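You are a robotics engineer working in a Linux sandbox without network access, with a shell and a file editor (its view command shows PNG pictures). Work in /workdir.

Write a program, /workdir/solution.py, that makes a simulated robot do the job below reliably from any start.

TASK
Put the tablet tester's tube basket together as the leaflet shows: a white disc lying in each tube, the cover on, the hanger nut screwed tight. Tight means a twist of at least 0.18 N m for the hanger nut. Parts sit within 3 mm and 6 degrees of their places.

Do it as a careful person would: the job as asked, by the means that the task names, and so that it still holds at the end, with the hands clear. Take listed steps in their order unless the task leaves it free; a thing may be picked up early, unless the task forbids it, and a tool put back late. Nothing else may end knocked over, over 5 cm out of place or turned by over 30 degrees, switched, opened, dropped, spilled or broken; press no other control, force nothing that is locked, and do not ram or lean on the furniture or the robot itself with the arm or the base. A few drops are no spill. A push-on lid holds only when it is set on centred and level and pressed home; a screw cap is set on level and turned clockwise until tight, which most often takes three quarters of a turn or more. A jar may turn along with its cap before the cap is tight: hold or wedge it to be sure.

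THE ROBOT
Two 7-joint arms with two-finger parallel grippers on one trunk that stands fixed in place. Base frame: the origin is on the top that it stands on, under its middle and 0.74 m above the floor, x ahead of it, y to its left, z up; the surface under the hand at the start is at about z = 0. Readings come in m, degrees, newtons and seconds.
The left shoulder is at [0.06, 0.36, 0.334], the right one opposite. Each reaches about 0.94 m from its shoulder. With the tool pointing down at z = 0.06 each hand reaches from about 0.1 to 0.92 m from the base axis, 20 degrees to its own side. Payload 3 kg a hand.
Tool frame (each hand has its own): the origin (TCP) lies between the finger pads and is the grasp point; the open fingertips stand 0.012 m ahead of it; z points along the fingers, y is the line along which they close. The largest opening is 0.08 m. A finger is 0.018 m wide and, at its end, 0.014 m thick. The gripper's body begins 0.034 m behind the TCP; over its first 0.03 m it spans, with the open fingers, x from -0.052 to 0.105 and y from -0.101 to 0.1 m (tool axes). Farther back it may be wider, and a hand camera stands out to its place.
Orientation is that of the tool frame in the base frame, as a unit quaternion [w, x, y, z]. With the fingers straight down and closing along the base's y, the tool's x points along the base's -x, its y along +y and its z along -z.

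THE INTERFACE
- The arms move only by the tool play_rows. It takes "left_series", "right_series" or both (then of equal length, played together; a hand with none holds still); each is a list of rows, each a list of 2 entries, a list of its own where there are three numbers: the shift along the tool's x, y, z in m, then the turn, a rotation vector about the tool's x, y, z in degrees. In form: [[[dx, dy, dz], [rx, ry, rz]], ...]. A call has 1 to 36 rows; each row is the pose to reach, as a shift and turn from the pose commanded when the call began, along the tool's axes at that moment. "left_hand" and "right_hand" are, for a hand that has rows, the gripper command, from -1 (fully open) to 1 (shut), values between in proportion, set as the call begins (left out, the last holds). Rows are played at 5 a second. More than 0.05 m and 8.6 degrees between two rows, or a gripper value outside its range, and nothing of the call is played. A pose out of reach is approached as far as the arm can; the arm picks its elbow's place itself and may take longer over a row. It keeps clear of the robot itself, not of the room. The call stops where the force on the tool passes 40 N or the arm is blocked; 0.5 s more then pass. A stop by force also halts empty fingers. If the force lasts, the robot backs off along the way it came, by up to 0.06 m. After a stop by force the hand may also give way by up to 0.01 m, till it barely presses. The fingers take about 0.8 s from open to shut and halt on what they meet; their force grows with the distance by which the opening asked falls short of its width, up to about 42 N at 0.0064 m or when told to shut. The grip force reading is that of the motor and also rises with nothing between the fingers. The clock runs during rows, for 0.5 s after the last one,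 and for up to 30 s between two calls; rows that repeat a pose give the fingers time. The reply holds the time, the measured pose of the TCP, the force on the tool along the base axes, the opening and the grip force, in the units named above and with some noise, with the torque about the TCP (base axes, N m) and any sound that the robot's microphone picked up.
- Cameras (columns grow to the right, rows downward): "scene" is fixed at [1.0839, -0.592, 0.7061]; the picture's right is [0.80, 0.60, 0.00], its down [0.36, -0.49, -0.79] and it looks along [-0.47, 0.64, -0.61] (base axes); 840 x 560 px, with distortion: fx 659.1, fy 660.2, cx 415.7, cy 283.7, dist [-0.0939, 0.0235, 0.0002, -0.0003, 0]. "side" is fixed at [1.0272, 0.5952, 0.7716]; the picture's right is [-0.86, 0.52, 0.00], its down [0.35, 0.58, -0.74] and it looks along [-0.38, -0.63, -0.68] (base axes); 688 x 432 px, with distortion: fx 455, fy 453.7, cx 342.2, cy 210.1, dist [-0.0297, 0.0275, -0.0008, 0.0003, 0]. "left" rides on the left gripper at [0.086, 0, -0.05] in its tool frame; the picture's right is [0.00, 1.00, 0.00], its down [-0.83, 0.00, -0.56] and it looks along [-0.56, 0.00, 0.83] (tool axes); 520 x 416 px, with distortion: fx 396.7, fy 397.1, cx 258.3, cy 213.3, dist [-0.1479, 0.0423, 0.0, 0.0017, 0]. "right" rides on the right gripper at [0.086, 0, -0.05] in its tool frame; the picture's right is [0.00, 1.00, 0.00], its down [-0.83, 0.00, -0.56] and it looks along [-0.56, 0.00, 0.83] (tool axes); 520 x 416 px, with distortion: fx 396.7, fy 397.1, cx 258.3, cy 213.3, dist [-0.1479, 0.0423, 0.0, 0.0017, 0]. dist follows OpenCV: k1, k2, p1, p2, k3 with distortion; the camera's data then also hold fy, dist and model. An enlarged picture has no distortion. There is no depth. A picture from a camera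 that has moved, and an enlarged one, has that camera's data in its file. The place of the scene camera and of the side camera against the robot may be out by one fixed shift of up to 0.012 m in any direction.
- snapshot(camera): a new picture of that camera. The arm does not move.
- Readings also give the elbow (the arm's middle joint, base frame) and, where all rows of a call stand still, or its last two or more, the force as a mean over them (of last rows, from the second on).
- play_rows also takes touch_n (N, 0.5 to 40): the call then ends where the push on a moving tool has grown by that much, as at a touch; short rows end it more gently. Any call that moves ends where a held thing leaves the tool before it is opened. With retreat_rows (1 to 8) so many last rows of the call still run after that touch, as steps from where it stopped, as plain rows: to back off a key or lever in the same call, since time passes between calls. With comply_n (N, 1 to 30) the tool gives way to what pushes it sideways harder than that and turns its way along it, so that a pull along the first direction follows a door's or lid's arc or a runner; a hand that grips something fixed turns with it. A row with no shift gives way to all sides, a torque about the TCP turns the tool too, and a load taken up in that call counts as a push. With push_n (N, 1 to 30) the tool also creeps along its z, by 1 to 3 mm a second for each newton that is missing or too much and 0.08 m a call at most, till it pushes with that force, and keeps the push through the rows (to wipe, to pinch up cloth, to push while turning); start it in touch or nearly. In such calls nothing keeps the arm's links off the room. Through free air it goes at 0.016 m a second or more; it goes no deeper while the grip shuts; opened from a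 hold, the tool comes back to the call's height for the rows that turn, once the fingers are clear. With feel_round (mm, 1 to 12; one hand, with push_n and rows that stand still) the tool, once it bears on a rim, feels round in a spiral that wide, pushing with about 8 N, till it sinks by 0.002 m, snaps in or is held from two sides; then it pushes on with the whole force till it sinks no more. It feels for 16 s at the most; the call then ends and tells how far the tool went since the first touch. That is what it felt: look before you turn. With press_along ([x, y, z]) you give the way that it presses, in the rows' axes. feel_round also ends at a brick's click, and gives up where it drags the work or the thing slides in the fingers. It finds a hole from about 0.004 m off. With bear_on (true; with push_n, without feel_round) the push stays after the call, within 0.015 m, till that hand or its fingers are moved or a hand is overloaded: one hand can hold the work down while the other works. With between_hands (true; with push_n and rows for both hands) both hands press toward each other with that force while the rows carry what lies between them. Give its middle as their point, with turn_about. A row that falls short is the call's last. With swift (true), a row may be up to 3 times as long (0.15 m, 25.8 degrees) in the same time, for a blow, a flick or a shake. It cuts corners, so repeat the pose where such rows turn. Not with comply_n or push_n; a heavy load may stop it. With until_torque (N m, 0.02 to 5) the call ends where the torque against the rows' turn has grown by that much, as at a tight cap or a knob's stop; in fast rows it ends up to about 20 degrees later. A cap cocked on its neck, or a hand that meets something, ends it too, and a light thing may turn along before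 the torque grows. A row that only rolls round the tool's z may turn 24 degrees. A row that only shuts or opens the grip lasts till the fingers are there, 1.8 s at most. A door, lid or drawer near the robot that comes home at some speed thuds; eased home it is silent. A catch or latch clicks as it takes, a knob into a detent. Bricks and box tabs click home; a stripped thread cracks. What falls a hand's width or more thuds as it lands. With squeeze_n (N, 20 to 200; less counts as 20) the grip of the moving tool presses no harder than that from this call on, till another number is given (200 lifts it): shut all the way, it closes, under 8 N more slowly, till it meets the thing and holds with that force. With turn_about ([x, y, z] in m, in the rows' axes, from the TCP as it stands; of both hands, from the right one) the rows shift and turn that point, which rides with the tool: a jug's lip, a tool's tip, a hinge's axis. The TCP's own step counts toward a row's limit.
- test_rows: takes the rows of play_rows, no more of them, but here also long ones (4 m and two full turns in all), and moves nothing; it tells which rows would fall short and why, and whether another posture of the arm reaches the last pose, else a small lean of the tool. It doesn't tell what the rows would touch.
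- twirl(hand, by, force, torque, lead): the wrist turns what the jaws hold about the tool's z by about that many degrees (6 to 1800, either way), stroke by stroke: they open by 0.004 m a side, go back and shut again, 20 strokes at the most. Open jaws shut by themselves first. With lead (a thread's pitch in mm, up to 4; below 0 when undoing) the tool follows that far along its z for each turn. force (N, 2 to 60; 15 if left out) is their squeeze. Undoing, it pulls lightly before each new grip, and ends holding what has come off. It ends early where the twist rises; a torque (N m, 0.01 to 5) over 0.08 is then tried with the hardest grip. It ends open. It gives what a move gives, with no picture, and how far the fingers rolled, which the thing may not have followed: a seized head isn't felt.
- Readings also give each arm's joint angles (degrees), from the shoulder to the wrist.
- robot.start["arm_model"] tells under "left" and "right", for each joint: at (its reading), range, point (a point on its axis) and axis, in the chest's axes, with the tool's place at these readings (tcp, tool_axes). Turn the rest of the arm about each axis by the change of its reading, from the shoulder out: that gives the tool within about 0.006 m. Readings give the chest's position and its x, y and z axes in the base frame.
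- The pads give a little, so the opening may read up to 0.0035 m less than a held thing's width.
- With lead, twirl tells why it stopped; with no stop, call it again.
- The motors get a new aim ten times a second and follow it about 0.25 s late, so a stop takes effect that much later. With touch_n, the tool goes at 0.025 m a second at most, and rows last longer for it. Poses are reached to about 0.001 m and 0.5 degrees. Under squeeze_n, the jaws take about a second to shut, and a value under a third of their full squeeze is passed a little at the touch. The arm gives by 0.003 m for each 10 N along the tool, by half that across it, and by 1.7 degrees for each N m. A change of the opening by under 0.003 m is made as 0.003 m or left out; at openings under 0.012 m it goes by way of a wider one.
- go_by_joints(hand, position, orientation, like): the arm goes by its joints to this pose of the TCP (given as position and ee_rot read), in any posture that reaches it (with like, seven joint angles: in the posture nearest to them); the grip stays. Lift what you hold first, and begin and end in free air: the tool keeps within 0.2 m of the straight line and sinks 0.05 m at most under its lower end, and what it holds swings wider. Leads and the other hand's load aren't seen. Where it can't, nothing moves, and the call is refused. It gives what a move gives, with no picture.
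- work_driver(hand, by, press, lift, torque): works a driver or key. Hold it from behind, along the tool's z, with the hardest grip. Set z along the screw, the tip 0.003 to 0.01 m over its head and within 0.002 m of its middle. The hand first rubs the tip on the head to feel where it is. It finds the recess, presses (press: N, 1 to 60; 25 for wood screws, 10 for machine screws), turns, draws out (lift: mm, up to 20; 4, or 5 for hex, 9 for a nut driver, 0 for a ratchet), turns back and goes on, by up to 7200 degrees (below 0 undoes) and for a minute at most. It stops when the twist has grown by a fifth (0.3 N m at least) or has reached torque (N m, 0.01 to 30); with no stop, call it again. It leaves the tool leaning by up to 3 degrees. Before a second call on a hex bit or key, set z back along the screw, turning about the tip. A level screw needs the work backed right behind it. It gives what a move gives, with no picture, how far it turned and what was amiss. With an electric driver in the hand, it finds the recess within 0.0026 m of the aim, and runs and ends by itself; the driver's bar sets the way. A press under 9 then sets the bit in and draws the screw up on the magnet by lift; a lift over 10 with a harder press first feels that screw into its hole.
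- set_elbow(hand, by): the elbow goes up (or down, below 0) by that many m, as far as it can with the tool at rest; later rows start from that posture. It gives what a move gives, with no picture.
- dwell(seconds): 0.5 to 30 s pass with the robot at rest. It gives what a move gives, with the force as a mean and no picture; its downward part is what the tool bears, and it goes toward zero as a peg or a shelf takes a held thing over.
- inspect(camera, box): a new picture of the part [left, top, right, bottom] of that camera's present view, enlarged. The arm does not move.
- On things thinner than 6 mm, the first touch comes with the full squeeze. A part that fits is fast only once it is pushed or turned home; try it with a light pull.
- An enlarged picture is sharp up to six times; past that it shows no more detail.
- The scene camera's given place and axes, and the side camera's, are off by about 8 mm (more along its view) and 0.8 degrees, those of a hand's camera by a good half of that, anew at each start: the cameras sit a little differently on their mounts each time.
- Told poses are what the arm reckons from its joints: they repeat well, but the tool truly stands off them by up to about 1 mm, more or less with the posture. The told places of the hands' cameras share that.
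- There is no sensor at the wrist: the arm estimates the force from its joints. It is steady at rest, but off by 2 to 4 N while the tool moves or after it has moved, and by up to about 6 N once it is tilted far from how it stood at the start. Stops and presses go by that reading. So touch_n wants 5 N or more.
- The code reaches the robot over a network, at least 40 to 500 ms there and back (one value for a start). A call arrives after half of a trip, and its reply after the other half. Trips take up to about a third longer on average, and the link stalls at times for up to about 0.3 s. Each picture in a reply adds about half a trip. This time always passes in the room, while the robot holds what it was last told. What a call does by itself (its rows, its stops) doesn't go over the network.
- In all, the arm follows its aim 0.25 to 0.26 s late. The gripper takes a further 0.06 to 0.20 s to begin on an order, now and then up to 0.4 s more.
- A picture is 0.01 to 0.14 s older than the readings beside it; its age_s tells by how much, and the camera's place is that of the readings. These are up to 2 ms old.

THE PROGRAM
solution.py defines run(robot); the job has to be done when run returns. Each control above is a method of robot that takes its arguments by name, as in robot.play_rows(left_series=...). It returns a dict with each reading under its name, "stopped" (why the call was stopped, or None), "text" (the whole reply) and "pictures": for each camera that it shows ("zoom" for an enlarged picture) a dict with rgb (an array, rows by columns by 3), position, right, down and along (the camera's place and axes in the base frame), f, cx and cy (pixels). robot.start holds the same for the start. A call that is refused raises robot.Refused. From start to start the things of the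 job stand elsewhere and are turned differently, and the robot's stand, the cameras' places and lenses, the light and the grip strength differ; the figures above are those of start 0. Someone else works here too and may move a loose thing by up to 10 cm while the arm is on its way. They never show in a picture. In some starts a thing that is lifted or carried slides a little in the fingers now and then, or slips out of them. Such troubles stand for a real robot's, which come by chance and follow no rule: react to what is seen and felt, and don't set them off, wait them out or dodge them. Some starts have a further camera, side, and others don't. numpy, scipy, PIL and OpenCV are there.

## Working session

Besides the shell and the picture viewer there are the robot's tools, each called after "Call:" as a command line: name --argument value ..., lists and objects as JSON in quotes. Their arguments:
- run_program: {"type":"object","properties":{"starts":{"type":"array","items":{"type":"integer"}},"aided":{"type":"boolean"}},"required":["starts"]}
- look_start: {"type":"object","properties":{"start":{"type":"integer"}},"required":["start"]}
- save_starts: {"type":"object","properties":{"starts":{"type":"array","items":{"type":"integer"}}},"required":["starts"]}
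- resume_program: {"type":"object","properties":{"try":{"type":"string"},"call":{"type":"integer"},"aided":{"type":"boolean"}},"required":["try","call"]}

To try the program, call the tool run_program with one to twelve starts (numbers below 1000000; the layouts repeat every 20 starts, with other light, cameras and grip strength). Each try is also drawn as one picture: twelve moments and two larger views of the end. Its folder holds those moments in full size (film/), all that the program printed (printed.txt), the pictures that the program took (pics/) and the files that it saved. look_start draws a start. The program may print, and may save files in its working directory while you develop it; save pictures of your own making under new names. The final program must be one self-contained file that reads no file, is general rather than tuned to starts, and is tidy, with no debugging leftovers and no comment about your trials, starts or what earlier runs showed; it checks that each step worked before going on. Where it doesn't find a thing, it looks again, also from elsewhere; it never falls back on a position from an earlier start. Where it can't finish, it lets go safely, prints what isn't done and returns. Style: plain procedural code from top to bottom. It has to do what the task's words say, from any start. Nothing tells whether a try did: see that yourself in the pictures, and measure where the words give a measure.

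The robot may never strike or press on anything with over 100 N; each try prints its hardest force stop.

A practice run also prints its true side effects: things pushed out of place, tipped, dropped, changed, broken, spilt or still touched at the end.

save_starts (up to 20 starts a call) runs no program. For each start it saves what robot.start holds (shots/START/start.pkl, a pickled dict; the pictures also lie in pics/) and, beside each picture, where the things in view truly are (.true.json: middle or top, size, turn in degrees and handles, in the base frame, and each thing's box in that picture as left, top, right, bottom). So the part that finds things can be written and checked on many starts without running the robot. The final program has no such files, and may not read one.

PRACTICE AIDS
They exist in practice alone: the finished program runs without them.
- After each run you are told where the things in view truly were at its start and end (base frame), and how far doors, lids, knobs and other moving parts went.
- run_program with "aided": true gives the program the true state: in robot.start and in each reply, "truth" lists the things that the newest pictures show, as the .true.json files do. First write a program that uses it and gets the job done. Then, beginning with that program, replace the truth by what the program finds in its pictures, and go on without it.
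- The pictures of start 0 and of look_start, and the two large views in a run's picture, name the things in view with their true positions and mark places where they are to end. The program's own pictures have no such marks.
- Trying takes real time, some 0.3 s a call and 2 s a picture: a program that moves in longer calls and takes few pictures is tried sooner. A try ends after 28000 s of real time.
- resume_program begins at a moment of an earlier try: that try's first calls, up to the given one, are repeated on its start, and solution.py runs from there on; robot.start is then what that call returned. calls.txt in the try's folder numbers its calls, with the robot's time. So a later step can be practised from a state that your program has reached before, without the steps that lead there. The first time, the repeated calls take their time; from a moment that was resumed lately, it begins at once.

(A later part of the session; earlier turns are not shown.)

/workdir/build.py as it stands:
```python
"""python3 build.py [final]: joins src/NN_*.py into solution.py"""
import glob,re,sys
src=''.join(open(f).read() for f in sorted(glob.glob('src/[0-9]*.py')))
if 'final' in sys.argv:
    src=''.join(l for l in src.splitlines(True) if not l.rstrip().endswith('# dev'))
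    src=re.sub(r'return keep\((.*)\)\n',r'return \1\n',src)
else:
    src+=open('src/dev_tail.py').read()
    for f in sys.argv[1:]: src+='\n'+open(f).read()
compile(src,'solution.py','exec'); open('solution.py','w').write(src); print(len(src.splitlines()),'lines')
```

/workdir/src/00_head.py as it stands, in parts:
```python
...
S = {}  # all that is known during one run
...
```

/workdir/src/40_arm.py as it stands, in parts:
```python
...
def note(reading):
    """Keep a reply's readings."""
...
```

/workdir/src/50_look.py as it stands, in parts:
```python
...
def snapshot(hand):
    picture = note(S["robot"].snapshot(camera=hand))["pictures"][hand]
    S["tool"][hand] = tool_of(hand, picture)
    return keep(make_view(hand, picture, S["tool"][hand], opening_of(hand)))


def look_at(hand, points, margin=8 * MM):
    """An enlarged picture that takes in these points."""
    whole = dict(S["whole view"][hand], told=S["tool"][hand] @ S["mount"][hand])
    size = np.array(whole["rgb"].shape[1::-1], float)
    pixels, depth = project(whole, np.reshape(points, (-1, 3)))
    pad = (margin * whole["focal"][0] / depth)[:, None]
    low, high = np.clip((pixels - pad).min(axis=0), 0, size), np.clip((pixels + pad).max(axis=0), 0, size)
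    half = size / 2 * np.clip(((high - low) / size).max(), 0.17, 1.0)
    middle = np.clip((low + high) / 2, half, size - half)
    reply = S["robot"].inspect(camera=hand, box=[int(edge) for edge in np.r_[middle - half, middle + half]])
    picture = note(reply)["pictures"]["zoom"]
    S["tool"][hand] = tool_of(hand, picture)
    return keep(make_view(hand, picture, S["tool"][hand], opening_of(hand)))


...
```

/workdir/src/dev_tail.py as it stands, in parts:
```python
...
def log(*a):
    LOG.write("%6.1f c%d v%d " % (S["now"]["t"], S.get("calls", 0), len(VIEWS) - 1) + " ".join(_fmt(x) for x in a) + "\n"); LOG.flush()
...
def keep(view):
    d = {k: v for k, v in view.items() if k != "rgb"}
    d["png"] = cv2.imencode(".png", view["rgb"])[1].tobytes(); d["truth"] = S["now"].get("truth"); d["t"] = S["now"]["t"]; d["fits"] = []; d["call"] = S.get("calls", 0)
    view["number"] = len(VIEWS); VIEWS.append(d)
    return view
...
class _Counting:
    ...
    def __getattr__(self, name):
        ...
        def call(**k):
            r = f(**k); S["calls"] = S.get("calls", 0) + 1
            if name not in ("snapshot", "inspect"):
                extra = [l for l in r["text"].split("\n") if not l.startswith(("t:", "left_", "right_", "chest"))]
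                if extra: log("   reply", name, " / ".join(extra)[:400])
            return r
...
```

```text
                 ~~~~~~~^^^^^^^^^^^^^^^^^^
KeyError: 'left_ee_rot'

Traceback (most recent call last):
  File "solution.py", line 1097, in run
    try: _run(_Counting(robot))
         ~~~~^^^^^^^^^^^^^^^^^^
  File "solution.py", line 1046, in run
    views = survey_views([0.0, 0.0])
  File "solution.py", line 994, in survey_views
    views.append(snapshot(hand))
                 ~~~~~~~~^^^^^^
  File "solution.py", line 929, in snapshot
    picture = note(S["robot"].snapshot(camera=hand))["pictures"][hand]
              ~~~~^^^^^^^^^^^^^^^^^^^^^^^^^^^^^^^^^^
  File "solution.py", line 826, in note
    w, x, y, z = reading[hand + "_ee_rot"]
                 ~~~~~~~^^^^^^^^^^^^^^^^^^
KeyError: 'left_ee_rot'

During handling of the above exception, another exception occurred:

Traceback (most recent call last):
  File "solution.py", line 1098, in run
    except Exception: print(traceback.format_exc()[-900:]); log(traceback.format_exc())
                                                            ~~~^^^^^^^^^^^^^^^^^^^^^^^^
  File "solution.py", line 1066, in log
    LOG.write("%6.1f c%d v%d " % (S["now"]["t"], S.get("calls", 0), len(VIEWS) - 1) + " ".join(_fmt(x) for x in a) + "\n"); LOG.flush()
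                                  ~~~~~~~~^^^^^
KeyError: 't'

During handling of the above exception, another exception occurred:

Traceback (most recent call last):
  File "solution.py", line 1100, in run
    log("cpu", time.process_time() - t0)
    ~~~^^^^^^^^^^^^^^^^^^^^^^^^^^^^^^^^^
  File "solution.py", line 1066, in log
    LOG.write("%6.1f c%d v%d " % (S["now"]["t"], S.get("calls", 0), len(VIEWS) - 1) + " ".join(_fmt(x) for x in a) + "\n"); LOG.flush()
                                  ~~~~~~~~^^^^^
KeyError: 't'

start 31: the program crashed; ended at 6 s after 3 calls; force stops 0; side effects: none; picture: runs/005_start31/film.png
truly, at the start (base frame, m): basket base middle [0.595, 0.034, 0.063], turned 171.0 degrees; basket spacer middle [0.508, -0.006, 0.027], turned 32.0 degrees; basket guide plate middle [0.612, 0.155, 0.019], turned 87.0 degrees; basket tube middle [0.67, -0.317, 0.048], turned -3.0 degrees; basket disc middle [0.494, 0.085, 0.014], turned 106.0 degrees; basket tube middle [0.438, -0.106, 0.048], turned -105.0 degrees; basket disc middle [0.697, 0.428, 0.005], turned 135.0 degrees; basket tube middle [0.422, -0.027, 0.048], turned 7.0 degrees; basket disc middle [0.411, 0.285, 0.014], turned 135.0 degrees; basket tube middle [0.554, -0.344, 0.048], turned 155.0 degrees; basket disc middle [0.656, 0.336, 0.014], turned 121.0 degrees; basket tube middle [0.528, -0.137, 0.048], turned 31.0 degrees; basket disc middle [0.49, 0.384, 0.014], turned 160.0 degrees; basket tube middle [0.55, -0.225, 0.048], turned -16.0 degrees; basket disc middle [0.407, 0.343, 0.014], turned -37.0 degrees; basket cover middle [0.401, 0.186, 0.016], turned -77.0 degrees
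truly, at the end (base frame, m): basket base middle [0.595, 0.034, 0.063], turned 171.0 degrees; basket spacer middle [0.508, -0.006, 0.027], turned 32.0 degrees; basket guide plate middle [0.612, 0.155, 0.019], turned 87.0 degrees; basket tube middle [0.67, -0.317, 0.048], turned -3.0 degrees; basket disc middle [0.494, 0.085, 0.014], turned 106.0 degrees; basket tube middle [0.438, -0.106, 0.048], turned -105.0 degrees; basket disc middle [0.697, 0.428, 0.005], turned 135.0 degrees; basket tube middle [0.422, -0.027, 0.048], turned 7.0 degrees; basket disc middle [0.411, 0.285, 0.014], turned 135.0 degrees; basket tube middle [0.554, -0.344, 0.048], turned 155.0 degrees; basket disc middle [0.656, 0.336, 0.014], turned 121.0 degrees; basket tube middle [0.528, -0.137, 0.048], turned 31.0 degrees; basket disc middle [0.49, 0.384, 0.014], turned 160.0 degrees; basket tube middle [0.55, -0.225, 0.048], turned -16.0 degrees; basket disc middle [0.407, 0.343, 0.014], turned -37.0 degrees; basket cover middle [0.401, 0.186, 0.016], turned -77.0 degrees
 File "solution.py", line 1097, in run
    try: _run(_Counting(robot))
         ~~~~^^^^^^^^^^^^^^^^^^
  File "solution.py", line 1046, in run
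    views = survey_views([0.0, 0.0])
  File "solution.py", line 994, in survey_views
    views.append(snapshot(hand))
                 ~~~~~~~~^^^^^^
  File "solution.py", line 929, in snapshot
    picture = note(S["robot"].snapshot(camera=hand))["pictures"][hand]
              ~~~~^^^^^^^^^^^^^^^^^^^^^^^^^^^^^^^^^^
  File "solution.py", line 826, in note
    w, x, y, z = reading[hand + "_ee_rot"]
                 ~~~~~~~^^^^^^^^^^^^^^^^^^
KeyError: 'left_ee_rot'

Traceback (most recent call last):
  File "solution.py", line 1097, in run
    try: _run(_Counting(robot))
         ~~~~^^^^^^^^^^^^^^^^^^
  File "solution.py", line 1046, in run
    views = survey_views([0.0, 0.0])
  File "solution.py", line 994, in survey_views
    views.append(snapshot(hand))
                 ~~~~~~~~^^^^^^
  File "solution.py", line 929, in snapshot
    picture = note(S["robot"].snapshot(camera=hand))["pictures"][hand]
              ~~~~^^^^^^^^^^^^^^^^^^^^^^^^^^^^^^^^^^
  File "solution.py", line 826, in note
    w, x, y, z = reading[hand + "_ee_rot"]
                 ~~~~~~~^^^^^^^^^^^^^^^^^^
KeyError: 'left_ee_rot'

During handling of the above exception, another exception occurred:

Traceback (most recent call last):
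  File "solution.py", line 1098, in run
    except Exception: print(traceback.format_exc()[-900:]); log(traceback.format_exc())
                                                            ~~~^^^^^^^^^^^^^^^^^^^^^^^^
  File "solution.py", line 1066, in log
    LOG.write("%6.1f c%d v%d " % (S["now"]["t"], S.get("calls", 0), len(VIEWS) - 1) + " ".join(_fmt(x) for x in a) + "\n"); LOG.flush()
                                  ~~~~~~~~^^^^^
KeyError: 't'

During handling of the above exception, another exception occurred:

Traceback (most recent call last):
  File "solution.py", line 1100, in run
    log("cpu", time.process_time() - t0)
    ~~~^^^^^^^^^^^^^^^^^^^^^^^^^^^^^^^^^
  File "solution.py", line 1066, in log
    LOG.write("%6.1f c%d v%d " % (S["now"]["t"], S.get("calls", 0), len(VIEWS) - 1) + " ".join(_fmt(x) for x in a) + "\n"); LOG.flush()
                                  ~~~~~~~~^^^^^
KeyError: 't'

start 35: the program crashed; ended at 5 s after 3 calls; force stops 0; side effects: none; picture: runs/005_start35/film.png
truly, at the start (base frame, m): basket base middle [0.512, -0.101, 0.063], turned -86.0 degrees; basket spacer middle [0.496, -0.176, 0.027], turned -92.0 degrees; basket guide plate middle [0.578, 0.13, 0.019], turned -39.0 degrees; basket tube middle [0.634, -0.389, 0.048], turned 140.0 degrees; basket disc middle [0.662, 0.254, 0.014], turned -29.0 degrees; basket tube middle [0.423, -0.225, 0.048], turned -105.0 degrees; basket disc middle [0.678, 0.137, 0.01], turned -99.0 degrees; basket tube middle [0.482, 0.037, 0.048], turned 65.0 degrees; basket disc middle [0.624, -0.005, 0.014], turned -4.0 degrees; basket tube middle [0.353, -0.391, 0.012], turned -86.0 degrees; basket disc middle [0.603, 0.288, 0.014], turned 158.0 degrees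; basket tube middle [0.52, -0.281, 0.048], turned 107.0 degrees; basket disc middle [0.651, 0.293, 0.014], turned 99.0 degrees; basket tube middle [0.547, -0.326, 0.048], turned 17.0 degrees; basket disc middle [0.394, -0.021, 0.014], turned 151.0 degrees; basket cover middle [0.402, 0.146, 0.016], turned 21.0 degrees
truly, at the end (base frame, m): basket base middle [0.512, -0.101, 0.063], turned -86.0 degrees; basket spacer middle [0.496, -0.176, 0.027], turned -92.0 degrees; basket guide plate middle [0.578, 0.13, 0.019], turned -39.0 degrees; basket tube middle [0.634, -0.389, 0.048], turned 140.0 degrees; basket disc middle [0.662, 0.254, 0.014], turned -29.0 degrees; basket tube middle [0.423, -0.225, 0.048], turned -105.0 degrees; basket disc middle [0.678, 0.137, 0.01], turned -99.0 degrees; basket tube middle [0.482, 0.037, 0.048], turned 65.0 degrees; basket disc middle [0.624, -0.005, 0.014], turned -4.0 degrees; basket tube middle [0.353, -0.391, 0.012], turned -86.0 degrees; basket disc middle [0.603, 0.288, 0.014], turned 158.0 degrees; basket tube middle [0.52, -0.281, 0.048], turned 107.0 degrees; basket disc middle [0.651, 0.293, 0.014], turned 99.0 degrees; basket tube middle [0.547, -0.326, 0.048], turned 17.0 degrees; basket disc middle [0.394, -0.021, 0.014], turned 151.0 degrees; basket cover middle [0.402, 0.146, 0.016], turned 21.0 degrees
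 File "solution.py", line 1097, in run
    try: _run(_Counting(robot))
         ~~~~^^^^^^^^^^^^^^^^^^
  File "solution.py", line 1046, in run
    views = survey_views([0.0, 0.0])
  File "solution.py", line 994, in survey_views
    views.append(snapshot(hand))
                 ~~~~~~~~^^^^^^
  File "solution.py", line 929, in snapshot
    picture = note(S["robot"].snapshot(camera=hand))["pictures"][hand]
              ~~~~^^^^^^^^^^^^^^^^^^^^^^^^^^^^^^^^^^
  File "solution.py", line 826, in note
    w, x, y, z = reading[hand + "_ee_rot"]
                 ~~~~~~~^^^^^^^^^^^^^^^^^^
KeyError: 'left_ee_rot'

Traceback (most recent call last):
  File "solution.py", line 1097, in run
    try: _run(_Counting(robot))
         ~~~~^^^^^^^^^^^^^^^^^^
  File "solution.py", line 1046, in run
    views = survey_views([0.0, 0.0])
  File "solution.py", line 994, in survey_views
    views.append(snapshot(hand))
                 ~~~~~~~~^^^^^^
  File "solution.py", line 929, in snapshot
    picture = note(S["robot"].snapshot(camera=hand))["pictures"][hand]
              ~~~~^^^^^^^^^^^^^^^^^^^^^^^^^^^^^^^^^^
  File "solution.py", line 826, in note
    w, x, y, z = reading[hand + "_ee_rot"]
                 ~~~~~~~^^^^^^^^^^^^^^^^^^
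KeyError: 'left_ee_rot'

During handling of the above exception, another exception occurred:

Traceback (most recent call last):
  File "solution.py", line 1098, in run
    except Exception: print(traceback.format_exc()[-900:]); log(traceback.format_exc())
                                                            ~~~^^^^^^^^^^^^^^^^^^^^^^^^
  File "solution.py", line 1066, in log
    LOG.write("%6.1f c%d v%d " % (S["now"]["t"], S.get("calls", 0), len(VIEWS) - 1) + " ".join(_fmt(x) for x in a) + "\n"); LOG.flush()
                                  ~~~~~~~~^^^^^
KeyError: 't'

During handling of the above exception, another exception occurred:

Traceback (most recent call last):
  File "solution.py", line 1100, in run
    log("cpu", time.process_time() - t0)
    ~~~^^^^^^^^^^^^^^^^^^^^^^^^^^^^^^^^^
  File "solution.py", line 1066, in log
    LOG.write("%6.1f c%d v%d " % (S["now"]["t"], S.get("calls", 0), len(VIEWS) - 1) + " ".join(_fmt(x) for x in a) + "\n"); LOG.flush()
                                  ~~~~~~~~^^^^^
KeyError: 't'

start 36: the program crashed; ended at 7 s after 3 calls; force stops 0; side effects: none; picture: runs/005_start36/film.png
truly, at the start (base frame, m): basket base middle [0.486, 0.031, 0.063], turned 10.0 degrees; basket spacer middle [0.637, -0.094, 0.027], turned -94.0 degrees; basket guide plate middle [0.672, 0.016, 0.019], turned 97.0 degrees; basket tube middle [0.446, -0.274, 0.048], turned -29.0 degrees; basket disc middle [0.62, 0.362, 0.014], turned -71.0 degrees; basket tube middle [0.441, -0.144, 0.048], turned -56.0 degrees; basket disc middle [0.551, 0.298, 0.014], turned -73.0 degrees; basket tube middle [0.646, -0.183, 0.048], turned 158.0 degrees; basket disc middle [0.67, 0.228, 0.014], turned 116.0 degrees; basket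 tube middle [0.536, -0.305, 0.048], turned 25.0 degrees; basket disc middle [0.436, 0.37, 0.014], turned 24.0 degrees; basket tube middle [0.525, -0.188, 0.048], turned -55.0 degrees; basket disc middle [0.568, 0.105, 0.014], turned 171.0 degrees; basket tube middle [0.406, -0.06, 0.048], turned 128.0 degrees; basket disc middle [0.69, 0.347, 0.01], turned 94.0 degrees; basket cover middle [0.415, 0.232, 0.016], turned 142.0 degrees
truly, at the end (base frame, m): basket base middle [0.486, 0.031, 0.063], turned 10.0 degrees; basket spacer middle [0.637, -0.094, 0.027], turned -94.0 degrees; basket guide plate middle [0.672, 0.016, 0.019], turned 97.0 degrees; basket tube middle [0.446, -0.274, 0.048], turned -29.0 degrees; basket disc middle [0.62, 0.362, 0.014], turned -71.0 degrees; basket tube middle [0.441, -0.144, 0.048], turned -56.0 degrees; basket disc middle [0.551, 0.298, 0.014], turned -73.0 degrees; basket tube middle [0.646, -0.183, 0.048], turned 158.0 degrees; basket disc middle [0.67, 0.228, 0.014], turned 116.0 degrees; basket tube middle [0.536, -0.305, 0.048], turned 25.0 degrees; basket disc middle [0.436, 0.37, 0.014], turned 24.0 degrees; basket tube middle [0.525, -0.188, 0.048], turned -55.0 degrees; basket disc middle [0.568, 0.105, 0.014], turned 171.0 degrees; basket tube middle [0.406, -0.06, 0.048], turned 128.0 degrees; basket disc middle [0.69, 0.347, 0.01], turned 94.0 degrees; basket cover middle [0.415, 0.232, 0.016], turned 142.0 degrees
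 File "solution.py", line 1097, in run
    try: _run(_Counting(robot))
         ~~~~^^^^^^^^^^^^^^^^^^
  File "solution.py", line 1046, in run
    views = survey_views([0.0, 0.0])
  File "solution.py", line 994, in survey_views
    views.append(snapshot(hand))
                 ~~~~~~~~^^^^^^
  File "solution.py", line 929, in snapshot
    picture = note(S["robot"].snapshot(camera=hand))["pictures"][hand]
              ~~~~^^^^^^^^^^^^^^^^^^^^^^^^^^^^^^^^^^
  File "solution.py", line 826, in note
    w, x, y, z = reading[hand + "_ee_rot"]
                 ~~~~~~~^^^^^^^^^^^^^^^^^^
KeyError: 'left_ee_rot'

Traceback (most recent call last):
  File "solution.py", line 1097, in run
    try: _run(_Counting(robot))
         ~~~~^^^^^^^^^^^^^^^^^^
  File "solution.py", line 1046, in run
    views = survey_views([0.0, 0.0])
  File "solution.py", line 994, in survey_views
    views.append(snapshot(hand))
                 ~~~~~~~~^^^^^^
  File "solution.py", line 929, in snapshot
    picture = note(S["robot"].snapshot(camera=hand))["pictures"][hand]
              ~~~~^^^^^^^^^^^^^^^^^^^^^^^^^^^^^^^^^^
  File "solution.py", line 826, in note
    w, x, y, z = reading[hand + "_ee_rot"]
                 ~~~~~~~^^^^^^^^^^^^^^^^^^
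KeyError: 'left_ee_rot'

During handling of the above exception, another exception occurred:

Traceback (most recent call last):
  File "solution.py", line 1098, in run
    except Exception: print(traceback.format_exc()[-900:]); log(traceback.format_exc())
                                                            ~~~^^^^^^^^^^^^^^^^^^^^^^^^
  File "solution.py", line 1066, in log
    LOG.write("%6.1f c%d v%d " % (S["now"]["t"], S.get("calls", 0), len(VIEWS) - 1) + " ".join(_fmt(x) for x in a) + "\n"); LOG.flush()
                                  ~~~~~~~~^^^^^
KeyError: 't'

During handling of the above exception, another exception occurred:

Traceback (most recent call last):
  File "solution.py", line 1100, in run
    log("cpu", time.process_time() - t0)
    ~~~^^^^^^^^^^^^^^^^^^^^^^^^^^^^^^^^^
  File "solution.py", line 1066, in log
    LOG.write("%6.1f c%d v%d " % (S["now"]["t"], S.get("calls", 0), len(VIEWS) - 1) + " ".join(_fmt(x) for x in a) + "\n"); LOG.flush()
                                  ~~~~~~~~^^^^^
KeyError: 't'

start 38: the program crashed; ended at 5 s after 3 calls; force stops 0; side effects: none; picture: runs/005_start38/film.png
truly, at the start (base frame, m): basket base middle [0.589, 0.021, 0.063], turned 22.0 degrees; basket spacer middle [0.646, -0.066, 0.027], turned 89.0 degrees; basket guide plate middle [0.689, 0.192, 0.019], turned 160.0 degrees; basket tube middle [0.68, -0.408, 0.039], turned -76.0 degrees; basket disc middle [0.699, 0.339, 0.014], turned -89.0 degrees; basket tube middle [0.485, -0.143, 0.048], turned 82.0 degrees; basket disc middle [0.511, 0.307, 0.014], turned -96.0 degrees; basket tube middle [0.435, -0.156, 0.048], turned -63.0 degrees; basket disc middle [0.461, -0.004, 0.014], turned -123.0 degrees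; basket tube middle [0.553, -0.304, 0.048], turned 119.0 degrees; basket disc middle [0.438, 0.312, 0.01], turned 40.0 degrees; basket tube middle [0.678, -0.12, 0.048], turned -78.0 degrees; basket disc middle [0.716, 0.071, 0.014], turned -129.0 degrees; basket tube middle [0.446, -0.08, 0.048], turned -16.0 degrees; basket disc middle [0.718, 0.28, 0.014], turned -12.0 degrees; basket cover middle [0.465, 0.189, 0.016], turned 97.0 degrees
truly, at the end (base frame, m): basket base middle [0.589, 0.021, 0.063], turned 22.0 degrees; basket spacer middle [0.646, -0.066, 0.027], turned 89.0 degrees; basket guide plate middle [0.689, 0.192, 0.019], turned 160.0 degrees; basket tube middle [0.68, -0.408, 0.039], turned -76.0 degrees; basket disc middle [0.699, 0.339, 0.014], turned -89.0 degrees; basket tube middle [0.485, -0.143, 0.048], turned 82.0 degrees; basket disc middle [0.511, 0.307, 0.014], turned -96.0 degrees; basket tube middle [0.435, -0.156, 0.048], turned -63.0 degrees; basket disc middle [0.461, -0.004, 0.014], turned -123.0 degrees; basket tube middle [0.553, -0.304, 0.048], turned 119.0 degrees; basket disc middle [0.438, 0.312, 0.01], turned 40.0 degrees; basket tube middle [0.678, -0.12, 0.048], turned -78.0 degrees; basket disc middle [0.716, 0.071, 0.014], turned -129.0 degrees; basket tube middle [0.446, -0.08, 0.048], turned -16.0 degrees; basket disc middle [0.718, 0.28, 0.014], turned -12.0 degrees; basket cover middle [0.465, 0.189, 0.016], turned 97.0 degrees
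 File "solution.py", line 1097, in run
    try: _run(_Counting(robot))
         ~~~~^^^^^^^^^^^^^^^^^^
  File "solution.py", line 1046, in run
    views = survey_views([0.0, 0.0])
  File "solution.py", line 994, in survey_views
    views.append(snapshot(hand))
                 ~~~~~~~~^^^^^^
  File "solution.py", line 929, in snapshot
    picture = note(S["robot"].snapshot(camera=hand))["pictures"][hand]
              ~~~~^^^^^^^^^^^^^^^^^^^^^^^^^^^^^^^^^^
  File "solution.py", line 826, in note
    w, x, y, z = reading[hand + "_ee_rot"]
                 ~~~~~~~^^^^^^^^^^^^^^^^^^
KeyError: 'left_ee_rot'

Traceback (most recent call last):
  File "solution.py", line 1097, in run
    try: _run(_Counting(robot))
         ~~~~^^^^^^^^^^^^^^^^^^
  File "solution.py", line 1046, in run
    views = survey_views([0.0, 0.0])
  File "solution.py", line 994, in survey_views
    views.append(snapshot(hand))
                 ~~~~~~~~^^^^^^
  File "solution.py", line 929, in snapshot
    picture = note(S["robot"].snapshot(camera=hand))["pictures"][hand]
              ~~~~^^^^^^^^^^^^^^^^^^^^^^^^^^^^^^^^^^
  File "solution.py", line 826, in note
    w, x, y, z = reading[hand + "_ee_rot"]
                 ~~~~~~~^^^^^^^^^^^^^^^^^^
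KeyError: 'left_ee_rot'

During handling of the above exception, another exception occurred:

Traceback (most recent call last):
  File "solution.py", line 1098, in run
    except Exception: print(traceback.format_exc()[-900:]); log(traceback.format_exc())
                                                            ~~~^^^^^^^^^^^^^^^^^^^^^^^^
  File "solution.py", line 1066, in log
    LOG.write("%6.1f c%d v%d " % (S["now"]["t"], S.get("calls", 0), len(VIEWS) - 1) + " ".join(_fmt(x) for x in a) + "\n"); LOG.flush()
                                  ~~~~~~~~^^^^^
KeyError: 't'

During handling of the above exception, another exception occurred:

Traceback (most recent call last):
  File "solution.py", line 1100, in run
    log("cpu", time.process_time() - t0)
    ~~~^^^^^^^^^^^^^^^^^^^^^^^^^^^^^^^^^
  File "solution.py", line 1066, in log
    LOG.write("%6.1f c%d v%d " % (S["now"]["t"], S.get("calls", 0), len(VIEWS) - 1) + " ".join(_fmt(x) for x in a) + "\n"); LOG.flush()
                                  ~~~~~~~~^^^^^
KeyError: 't'

start 39: the program crashed; ended at 6 s after 3 calls; force stops 0; side effects: none; picture: runs/005_start39/film.png
truly, at the start (base frame, m): basket base middle [0.558, -0.026, 0.063], turned 91.0 degrees; basket spacer middle [0.629, -0.057, 0.027], turned -114.0 degrees; basket guide plate middle [0.62, 0.098, 0.019], turned 18.0 degrees; basket tube middle [0.681, -0.33, 0.048], turned 155.0 degrees; basket disc middle [0.559, 0.221, 0.014], turned 37.0 degrees; basket tube middle [0.491, -0.213, 0.048], turned -32.0 degrees; basket disc middle [0.684, 0.254, 0.014], turned 5.0 degrees; basket tube middle [0.496, -0.281, 0.048], turned -130.0 degrees; basket disc middle [0.694, 0.315, 0.014], turned -53.0 degrees; basket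 tube middle [0.584, -0.345, 0.048], turned -164.0 degrees; basket disc middle [0.463, -0.038, 0.014], turned 22.0 degrees; basket tube middle [0.556, -0.175, 0.048], turned 28.0 degrees; basket disc middle [0.703, 0.174, 0.014], turned 68.0 degrees; basket tube middle [0.449, -0.168, 0.048], turned -174.0 degrees; basket disc middle [0.465, 0.333, 0.014], turned -179.0 degrees; basket cover middle [0.473, 0.092, 0.016], turned 12.0 degrees
truly, at the end (base frame, m): basket base middle [0.558, -0.026, 0.063], turned 91.0 degrees; basket spacer middle [0.629, -0.057, 0.027], turned -114.0 degrees; basket guide plate middle [0.62, 0.098, 0.019], turned 18.0 degrees; basket tube middle [0.681, -0.33, 0.048], turned 155.0 degrees; basket disc middle [0.559, 0.221, 0.014], turned 37.0 degrees; basket tube middle [0.491, -0.213, 0.048], turned -32.0 degrees; basket disc middle [0.684, 0.254, 0.014], turned 5.0 degrees; basket tube middle [0.496, -0.281, 0.048], turned -130.0 degrees; basket disc middle [0.694, 0.315, 0.014], turned -53.0 degrees; basket tube middle [0.584, -0.345, 0.048], turned -164.0 degrees; basket disc middle [0.463, -0.038, 0.014], turned 22.0 degrees; basket tube middle [0.556, -0.175, 0.048], turned 28.0 degrees; basket disc middle [0.703, 0.174, 0.014], turned 68.0 degrees; basket tube middle [0.449, -0.168, 0.048], turned -174.0 degrees; basket disc middle [0.465, 0.333, 0.014], turned -179.0 degrees; basket cover middle [0.473, 0.092, 0.016], turned 12.0 degrees
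 File "solution.py", line 1097, in run
    try: _run(_Counting(robot))
         ~~~~^^^^^^^^^^^^^^^^^^
  File "solution.py", line 1046, in run
    views = survey_views([0.0, 0.0])
  File "solution.py", line 994, in survey_views
    views.append(snapshot(hand))
                 ~~~~~~~~^^^^^^
  File "solution.py", line 929, in snapshot
    picture = note(S["robot"].snapshot(camera=hand))["pictures"][hand]
              ~~~~^^^^^^^^^^^^^^^^^^^^^^^^^^^^^^^^^^
  File "solution.py", line 826, in note
    w, x, y, z = reading[hand + "_ee_rot"]
                 ~~~~~~~^^^^^^^^^^^^^^^^^^
KeyError: 'left_ee_rot'

Traceback (most recent call last):
  File "solution.py", line 1097, in run
    try: _run(_Counting(robot))
         ~~~~^^^^^^^^^^^^^^^^^^
  File "solution.py", line 1046, in run
    views = survey_views([0.0, 0.0])
  File "solution.py", line 994, in survey_views
    views.append(snapshot(hand))
                 ~~~~~~~~^^^^^^
  File "solution.py", line 929, in snapshot
    picture = note(S["robot"].snapshot(camera=hand))["pictures"][hand]
              ~~~~^^^^^^^^^^^^^^^^^^^^^^^^^^^^^^^^^^
  File "solution.py", line 826, in note
    w, x, y, z = reading[hand + "_ee_rot"]
                 ~~~~~~~^^^^^^^^^^^^^^^^^^
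KeyError: 'left_ee_rot'

During handling of the above exception, another exception occurred:

Traceback (most recent call last):
  File "solution.py", line 1098, in run
    except Exception: print(traceback.format_exc()[-900:]); log(traceback.format_exc())
                                                            ~~~^^^^^^^^^^^^^^^^^^^^^^^^
  File "solution.py", line 1066, in log
    LOG.write("%6.1f c%d v%d " % (S["now"]["t"], S.get("calls", 0), len(VIEWS) - 1) + " ".join(_fmt(x) for x in a) + "\n"); LOG.flush()
                                  ~~~~~~~~^^^^^
KeyError: 't'

During handling of the above exception, another exception occurred:

Traceback (most recent call last):
  File "solution.py", line 1100, in run
    log("cpu", time.process_time() - t0)
    ~~~^^^^^^^^^^^^^^^^^^^^^^^^^^^^^^^^^
  File "solution.py", line 1066, in log
    LOG.write("%6.1f c%d v%d " % (S["now"]["t"], S.get("calls", 0), len(VIEWS) - 1) + " ".join(_fmt(x) for x in a) + "\n"); LOG.flush()
                                  ~~~~~~~~^^^^^
KeyError: 't'

start 23: the program crashed; ended at 6 s after 3 calls; force stops 0; side effects: none; picture: runs/005_start23/film.png
truly, at the start (base frame, m): basket base middle [0.672, -0.025, 0.063], turned 41.0 degrees; basket spacer middle [0.541, -0.081, 0.027], turned -100.0 degrees; basket guide plate middle [0.64, 0.11, 0.019], turned 90.0 degrees; basket tube middle [0.681, -0.286, 0.048], turned 152.0 degrees; basket disc middle [0.721, 0.075, 0.014], turned 92.0 degrees; basket tube middle [0.491, -0.166, 0.048], turned 78.0 degrees; basket disc middle [0.504, 0.14, 0.014], turned -31.0 degrees; basket tube middle [0.607, -0.268, 0.048], turned -138.0 degrees; basket disc middle [0.439, 0.2, 0.01], turned 134.0 degrees; basket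 tube middle [0.646, -0.402, 0.048], turned -30.0 degrees; basket disc middle [0.702, 0.196, 0.014], turned 98.0 degrees; basket tube middle [0.471, 0.068, 0.048], turned -69.0 degrees; basket disc middle [0.426, -0.062, 0.005], turned 59.0 degrees; basket tube middle [0.705, -0.169, 0.048], turned -66.0 degrees; basket disc middle [0.49, 0.25, 0.014], turned -152.0 degrees; basket cover middle [0.583, 0.35, 0.016], turned 152.0 degrees
truly, at the end (base frame, m): basket base middle [0.672, -0.025, 0.063], turned 41.0 degrees; basket spacer middle [0.541, -0.081, 0.027], turned -100.0 degrees; basket guide plate middle [0.64, 0.11, 0.019], turned 90.0 degrees; basket tube middle [0.681, -0.286, 0.048], turned 152.0 degrees; basket disc middle [0.721, 0.075, 0.014], turned 92.0 degrees; basket tube middle [0.491, -0.166, 0.048], turned 78.0 degrees; basket disc middle [0.504, 0.14, 0.014], turned -31.0 degrees; basket tube middle [0.607, -0.268, 0.048], turned -138.0 degrees; basket disc middle [0.439, 0.2, 0.01], turned 134.0 degrees; basket tube middle [0.646, -0.402, 0.048], turned -30.0 degrees; basket disc middle [0.702, 0.196, 0.014], turned 98.0 degrees; basket tube middle [0.471, 0.068, 0.048], turned -69.0 degrees; basket disc middle [0.426, -0.062, 0.005], turned 59.0 degrees; basket tube middle [0.705, -0.169, 0.048], turned -66.0 degrees; basket disc middle [0.49, 0.25, 0.014], turned -152.0 degrees; basket cover middle [0.583, 0.35, 0.016], turned 152.0 degrees
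 File "solution.py", line 1097, in run
    try: _run(_Counting(robot))
         ~~~~^^^^^^^^^^^^^^^^^^
  File "solution.py", line 1046, in run
    views = survey_views([0.0, 0.0])
  File "solution.py", line 994, in survey_views
    views.append(snapshot(hand))
                 ~~~~~~~~^^^^^^
  File "solution.py", line 929, in snapshot
    picture = note(S["robot"].snapshot(camera=hand))["pictures"][hand]
              ~~~~^^^^^^^^^^^^^^^^^^^^^^^^^^^^^^^^^^
  File "solution.py", line 826, in note
    w, x, y, z = reading[hand + "_ee_rot"]
                 ~~~~~~~^^^^^^^^^^^^^^^^^^
KeyError: 'left_ee_rot'

Traceback (most recent call last):
  File "solution.py", line 1097, in run
    try: _run(_Counting(robot))
         ~~~~^^^^^^^^^^^^^^^^^^
  File "solution.py", line 1046, in run
    views = survey_views([0.0, 0.0])
  File "solution.py", line 994, in survey_views
    views.append(snapshot(hand))
                 ~~~~~~~~^^^^^^
  File "solution.py", line 929, in snapshot
    picture = note(S["robot"].snapshot(camera=hand))["pictures"][hand]
              ~~~~^^^^^^^^^^^^^^^^^^^^^^^^^^^^^^^^^^
  File "solution.py", line 826, in note
    w, x, y, z = reading[hand + "_ee_rot"]
                 ~~~~~~~^^^^^^^^^^^^^^^^^^
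KeyError: 'left_ee_rot'

During handling of the above exception, another exception occurred:

Traceback (most recent call last):
  File "solution.py", line 1098, in run
    except Exception: print(traceback.format_exc()[-900:]); log(traceback.format_exc())
                                                            ~~~^^^^^^^^^^^^^^^^^^^^^^^^
  File "solution.py", line 1066, in log
    LOG.write("%6.1f c%d v%d " % (S["now"]["t"], S.get("calls", 0), len(VIEWS) - 1) + " ".join(_fmt(x) for x in a) + "\n"); LOG.flush()
                                  ~~~~~~~~^^^^^
KeyError: 't'

During handling of the above exception, another exception occurred:

Traceback (most recent call last):
  File "solution.py", line 1100, in run
    log("cpu", time.process_time() - t0)
    ~~~^^^^^^^^^^^^^^^^^^^^^^^^^^^^^^^^^
  File "solution.py", line 1066, in log
    LOG.write("%6.1f c%d v%d " % (S["now"]["t"], S.get("calls", 0), len(VIEWS) - 1) + " ".join(_fmt(x) for x in a) + "\n"); LOG.flush()
                                  ~~~~~~~~^^^^^
KeyError: 't'

start 28: the program crashed; ended at 6 s after 3 calls; force stops 0; side effects: none; picture: runs/005_start28/film.png
truly, at the start (base frame, m): basket base middle [0.568, -0.029, 0.063], turned 90.0 degrees; basket spacer middle [0.649, -0.073, 0.027], turned -109.0 degrees; basket guide plate middle [0.548, 0.102, 0.019], turned -173.0 degrees; basket tube middle [0.624, -0.383, 0.048], turned -95.0 degrees; basket disc middle [0.461, 0.218, 0.014], turned 16.0 degrees; basket tube middle [0.691, 0.028, 0.048], turned -78.0 degrees; basket disc middle [0.715, 0.238, 0.014], turned 85.0 degrees; basket tube middle [0.485, -0.263, 0.048], turned -124.0 degrees; basket disc middle [0.482, -0.047, 0.014], turned 91.0 degrees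; basket tube middle [0.676, -0.448, 0.012], turned 0.0 degrees; basket disc middle [0.512, 0.267, 0.014], turned 91.0 degrees; basket tube middle [0.703, -0.142, 0.048], turned 177.0 degrees; basket disc middle [0.45, 0.171, 0.014], turned -99.0 degrees; basket tube middle [0.505, -0.213, 0.048], turned -18.0 degrees; basket disc middle [0.574, 0.223, 0.014], turned 40.0 degrees; basket cover middle [0.599, 0.361, 0.015], turned 39.0 degrees
truly, at the end (base frame, m): basket base middle [0.568, -0.029, 0.063], turned 90.0 degrees; basket spacer middle [0.649, -0.073, 0.027], turned -109.0 degrees; basket guide plate middle [0.548, 0.102, 0.019], turned -173.0 degrees; basket tube middle [0.624, -0.383, 0.048], turned -95.0 degrees; basket disc middle [0.461, 0.218, 0.014], turned 16.0 degrees; basket tube middle [0.691, 0.028, 0.048], turned -78.0 degrees; basket disc middle [0.715, 0.238, 0.014], turned 85.0 degrees; basket tube middle [0.485, -0.263, 0.048], turned -124.0 degrees; basket disc middle [0.482, -0.047, 0.014], turned 91.0 degrees; basket tube middle [0.676, -0.448, 0.012], turned 0.0 degrees; basket disc middle [0.512, 0.267, 0.014], turned 91.0 degrees; basket tube middle [0.703, -0.142, 0.048], turned 177.0 degrees; basket disc middle [0.45, 0.171, 0.014], turned -99.0 degrees; basket tube middle [0.505, -0.213, 0.048], turned -18.0 degrees; basket disc middle [0.574, 0.223, 0.014], turned 40.0 degrees; basket cover middle [0.599, 0.361, 0.015], turned 39.0 degrees
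 File "solution.py", line 1097, in run
    try: _run(_Counting(robot))
         ~~~~^^^^^^^^^^^^^^^^^^
  File "solution.py", line 1046, in run
    views = survey_views([0.0, 0.0])
  File "solution.py", line 994, in survey_views
    views.append(snapshot(hand))
                 ~~~~~~~~^^^^^^
  File "solution.py", line 929, in snapshot
    picture = note(S["robot"].snapshot(camera=hand))["pictures"][hand]
              ~~~~^^^^^^^^^^^^^^^^^^^^^^^^^^^^^^^^^^
  File "solution.py", line 826, in note
    w, x, y, z = reading[hand + "_ee_rot"]
                 ~~~~~~~^^^^^^^^^^^^^^^^^^
KeyError: 'left_ee_rot'

Traceback (most recent call last):
  File "solution.py", line 1097, in run
    try: _run(_Counting(robot))
         ~~~~^^^^^^^^^^^^^^^^^^
  File "solution.py", line 1046, in run
    views = survey_views([0.0, 0.0])
  File "solution.py", line 994, in survey_views
    views.append(snapshot(hand))
                 ~~~~~~~~^^^^^^
  File "solution.py", line 929, in snapshot
    picture = note(S["robot"].snapshot(camera=hand))["pictures"][hand]
              ~~~~^^^^^^^^^^^^^^^^^^^^^^^^^^^^^^^^^^
  File "solution.py", line 826, in note
    w, x, y, z = reading[hand + "_ee_rot"]
                 ~~~~~~~^^^^^^^^^^^^^^^^^^
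KeyError: 'left_ee_rot'

During handling of the above exception, another exception occurred:

Traceback (most recent call last):
  File "solution.py", line 1098, in run
    except Exception: print(traceback.format_exc()[-900:]); log(traceback.format_exc())
                                                            ~~~^^^^^^^^^^^^^^^^^^^^^^^^
  File "solution.py", line 1066, in log
    LOG.write("%6.1f c%d v%d " % (S["now"]["t"], S.get("calls", 0), len(VIEWS) - 1) + " ".join(_fmt(x) for x in a) + "\n"); LOG.flush()
                                  ~~~~~~~~^^^^^
KeyError: 't'

During handling of the above exception, another exception occurred:

Traceback (most recent call last):
  File "solution.py", line 1100, in run
    log("cpu", time.process_time() - t0)
    ~~~^^^^^^^^^^^^^^^^^^^^^^^^^^^^^^^^^
  File "solution.py", line 1066, in log
    LOG.write("%6.1f c%d v%d " % (S["now"]["t"], S.get("calls", 0), len(VIEWS) - 1) + " ".join(_fmt(x) for x in a) + "\n"); LOG.flush()
                                  ~~~~~~~~^^^^^
KeyError: 't'

start 32: the program crashed; ended at 6 s after 3 calls; force stops 0; side effects: none; picture: runs/005_start32/film.png
truly, at the start (base frame, m): basket base middle [0.565, 0.025, 0.063], turned 90.0 degrees; basket spacer middle [0.689, 0.011, 0.027], turned 24.0 degrees; basket guide plate middle [0.688, 0.143, 0.019], turned 92.0 degrees; basket tube middle [0.493, -0.298, 0.048], turned -113.0 degrees; basket disc middle [0.478, 0.15, 0.014], turned -12.0 degrees; basket tube middle [0.587, -0.198, 0.048], turned 90.0 degrees; basket disc middle [0.605, 0.113, 0.014], turned 117.0 degrees; basket tube middle [0.493, -0.199, 0.048], turned 55.0 degrees; basket disc middle [0.439, -0.027, 0.01], turned -2.0 degrees; basket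 tube middle [0.574, -0.334, 0.048], turned -102.0 degrees; basket disc middle [0.743, 0.321, 0.005], turned -168.0 degrees; basket tube middle [0.721, -0.078, 0.048], turned -179.0 degrees; basket disc middle [0.54, 0.411, 0.01], turned -166.0 degrees; basket tube middle [0.707, -0.201, 0.048], turned -54.0 degrees; basket disc middle [0.685, 0.307, 0.014], turned 165.0 degrees; basket cover middle [0.453, 0.275, 0.016], turned 50.0 degrees
truly, at the end (base frame, m): basket base middle [0.565, 0.025, 0.063], turned 90.0 degrees; basket spacer middle [0.689, 0.011, 0.027], turned 24.0 degrees; basket guide plate middle [0.688, 0.143, 0.019], turned 92.0 degrees; basket tube middle [0.493, -0.298, 0.048], turned -113.0 degrees; basket disc middle [0.478, 0.15, 0.014], turned -12.0 degrees; basket tube middle [0.587, -0.198, 0.048], turned 90.0 degrees; basket disc middle [0.605, 0.113, 0.014], turned 117.0 degrees; basket tube middle [0.493, -0.199, 0.048], turned 55.0 degrees; basket disc middle [0.439, -0.027, 0.01], turned -2.0 degrees; basket tube middle [0.574, -0.334, 0.048], turned -102.0 degrees; basket disc middle [0.743, 0.321, 0.005], turned -168.0 degrees; basket tube middle [0.721, -0.078, 0.048], turned -179.0 degrees; basket disc middle [0.54, 0.411, 0.01], turned -166.0 degrees; basket tube middle [0.707, -0.201, 0.048], turned -54.0 degrees; basket disc middle [0.685, 0.307, 0.014], turned 165.0 degrees; basket cover middle [0.453, 0.275, 0.016], turned 50.0 degrees
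 File "solution.py", line 1097, in run
    try: _run(_Counting(robot))
         ~~~~^^^^^^^^^^^^^^^^^^
  File "solution.py", line 1046, in run
    views = survey_views([0.0, 0.0])
  File "solution.py", line 994, in survey_views
    views.append(snapshot(hand))
                 ~~~~~~~~^^^^^^
  File "solution.py", line 929, in snapshot
    picture = note(S["robot"].snapshot(camera=hand))["pictures"][hand]
              ~~~~^^^^^^^^^^^^^^^^^^^^^^^^^^^^^^^^^^
  File "solution.py", line 826, in note
    w, x, y, z = reading[hand + "_ee_rot"]
                 ~~~~~~~^^^^^^^^^^^^^^^^^^
KeyError: 'left_ee_rot'

Traceback (most recent call last):
  File "solution.py", line 1097, in run
    try: _run(_Counting(robot))
         ~~~~^^^^^^^^^^^^^^^^^^
  File "solution.py", line 1046, in run
    views = survey_views([0.0, 0.0])
  File "solution.py", line 994, in survey_views
    views.append(snapshot(hand))
                 ~~~~~~~~^^^^^^
  File "solution.py", line 929, in snapshot
    picture = note(S["robot"].snapshot(camera=hand))["pictures"][hand]
              ~~~~^^^^^^^^^^^^^^^^^^^^^^^^^^^^^^^^^^
  File "solution.py", line 826, in note
    w, x, y, z = reading[hand + "_ee_rot"]
                 ~~~~~~~^^^^^^^^^^^^^^^^^^
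KeyError: 'left_ee_rot'

During handling of the above exception, another exception occurred:

Traceback (most recent call last):
  File "solution.py", line 1098, in run
    except Exception: print(traceback.format_exc()[-900:]); log(traceback.format_exc())
                                                            ~~~^^^^^^^^^^^^^^^^^^^^^^^^
  File "solution.py", line 1066, in log
    LOG.write("%6.1f c%d v%d " % (S["now"]["t"], S.get("calls", 0), len(VIEWS) - 1) + " ".join(_fmt(x) for x in a) + "\n"); LOG.flush()
                                  ~~~~~~~~^^^^^
KeyError: 't'

During handling of the above exception, another exception occurred:

Traceback (most recent call last):
  File "solution.py", line 1100, in run
    log("cpu", time.process_time() - t0)
    ~~~^^^^^^^^^^^^^^^^^^^^^^^^^^^^^^^^^
  File "solution.py", line 1066, in log
    LOG.write("%6.1f c%d v%d " % (S["now"]["t"], S.get("calls", 0), len(VIEWS) - 1) + " ".join(_fmt(x) for x in a) + "\n"); LOG.flush()
                                  ~~~~~~~~^^^^^
KeyError: 't'

start 37: the program crashed; ended at 6 s after 3 calls; force stops 0; side effects: none; picture: runs/005_start37/film.png
truly, at the start (base frame, m): basket base middle [0.565, -0.06, 0.063], turned -95.0 degrees; basket spacer middle [0.638, -0.061, 0.027], turned 87.0 degrees; basket guide plate middle [0.648, 0.043, 0.019], turned 84.0 degrees; basket tube middle [0.677, -0.44, 0.048], turned -42.0 degrees; basket disc middle [0.659, 0.212, 0.014], turned -174.0 degrees; basket tube middle [0.471, -0.291, 0.048], turned 180.0 degrees; basket disc middle [0.577, 0.263, 0.014], turned -85.0 degrees; basket tube middle [0.662, -0.265, 0.048], turned -36.0 degrees; basket disc middle [0.587, 0.199, 0.014], turned 30.0 degrees;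 basket tube middle [0.58, -0.405, 0.048], turned 128.0 degrees; basket disc middle [0.708, 0.2, 0.014], turned -19.0 degrees; basket tube middle [0.546, -0.269, 0.048], turned -151.0 degrees; basket disc middle [0.439, -0.02, 0.01], turned 13.0 degrees; basket tube middle [0.766, -0.101, 0.013], turned 78.0 degrees; basket disc middle [0.496, 0.167, 0.014], turned -153.0 degrees; basket cover middle [0.519, 0.057, 0.016], turned 84.0 degrees
truly, at the end (base frame, m): basket base middle [0.565, -0.06, 0.063], turned -95.0 degrees; basket spacer middle [0.638, -0.061, 0.027], turned 87.0 degrees; basket guide plate middle [0.648, 0.043, 0.019], turned 84.0 degrees; basket tube middle [0.677, -0.44, 0.048], turned -42.0 degrees; basket disc middle [0.659, 0.212, 0.014], turned -174.0 degrees; basket tube middle [0.471, -0.291, 0.048], turned 180.0 degrees; basket disc middle [0.577, 0.263, 0.014], turned -85.0 degrees; basket tube middle [0.662, -0.265, 0.048], turned -36.0 degrees; basket disc middle [0.587, 0.199, 0.014], turned 30.0 degrees; basket tube middle [0.58, -0.405, 0.048], turned 128.0 degrees; basket disc middle [0.708, 0.2, 0.014], turned -19.0 degrees; basket tube middle [0.546, -0.269, 0.048], turned -151.0 degrees; basket disc middle [0.439, -0.02, 0.01], turned 13.0 degrees; basket tube middle [0.766, -0.101, 0.013], turned 78.0 degrees; basket disc middle [0.496, 0.167, 0.014], turned -153.0 degrees; basket cover middle [0.519, 0.057, 0.016], turned 84.0 degrees
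 File "solution.py", line 1097, in run
    try: _run(_Counting(robot))
         ~~~~^^^^^^^^^^^^^^^^^^
  File "solution.py", line 1046, in run
    views = survey_views([0.0, 0.0])
  File "solution.py", line 994, in survey_views
    views.append(snapshot(hand))
                 ~~~~~~~~^^^^^^
  File "solution.py", line 929, in snapshot
    picture = note(S["robot"].snapshot(camera=hand))["pictures"][hand]
              ~~~~^^^^^^^^^^^^^^^^^^^^^^^^^^^^^^^^^^
  File "solution.py", line 826, in note
    w, x, y, z = reading[hand + "_ee_rot"]
                 ~~~~~~~^^^^^^^^^^^^^^^^^^
KeyError: 'left_ee_rot'

Traceback (most recent call last):
  File "solution.py", line 1097, in run
    try: _run(_Counting(robot))
         ~~~~^^^^^^^^^^^^^^^^^^
  File "solution.py", line 1046, in run
    views = survey_views([0.0, 0.0])
  File "solution.py", line 994, in survey_views
    views.append(snapshot(hand))
                 ~~~~~~~~^^^^^^
  File "solution.py", line 929, in snapshot
    picture = note(S["robot"].snapshot(camera=hand))["pictures"][hand]
              ~~~~^^^^^^^^^^^^^^^^^^^^^^^^^^^^^^^^^^
  File "solution.py", line 826, in note
    w, x, y, z = reading[hand + "_ee_rot"]
                 ~~~~~~~^^^^^^^^^^^^^^^^^^
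KeyError: 'left_ee_rot'

During handling of the above exception, another exception occurred:

Traceback (most recent call last):
  File "solution.py", line 1098, in run
    except Exception: print(traceback.format_exc()[-900:]); log(traceback.format_exc())
                                                            ~~~^^^^^^^^^^^^^^^^^^^^^^^^
  File "solution.py", line 1066, in log
    LOG.write("%6.1f c%d v%d " % (S["now"]["t"], S.get("calls", 0), len(VIEWS) - 1) + " ".join(_fmt(x) for x in a) + "\n"); LOG.flush()
                                  ~~~~~~~~^^^^^
KeyError: 't'

During handling of the above exception, another exception occurred:

Traceback (most recent call last):
  File "solution.py", line 1100, in run
    log("cpu", time.process_time() - t0)
    ~~~^^^^^^^^^^^^^^^^^^^^^^^^^^^^^^^^^
  File "solution.py", line 1066, in log
    LOG.write("%6.1f c%d v%d " % (S["now"]["t"], S.get("calls", 0), len(VIEWS) - 1) + " ".join(_fmt(x) for x in a) + "\n"); LOG.flush()
                                  ~~~~~~~~^^^^^
KeyError: 't'
```

```bash
cd /workdir
python3 - <<'EOF'
s=open('src/50_look.py').read()
s=s.replace('note(S["robot"].snapshot(camera=hand))["pictures"][hand]','S["robot"].snapshot(camera=hand)["pictures"][hand]').replace('note(reply)["pictures"]["zoom"]','reply["pictures"]["zoom"]')
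open('src/50_look.py','w').write(s)
s=open('src/dev_tail.py').read()
s=s.replace('''r = f(**k); S["calls"] = S.get("calls", 0) + 1
''','''r = f(**k); S["calls"] = S.get("calls", 0) + 1
            if r.get("truth") is not None: S["dev truth"] = r["truth"]
''').replace('S["now"].get("truth")','S.get("dev truth")').replace('print(traceback.format_exc()[-900:])','print(traceback.format_exc()[-250:])')
open('src/dev_tail.py','w').write(s)
EOF
python3 build.py
```

```text
1103 lines
```

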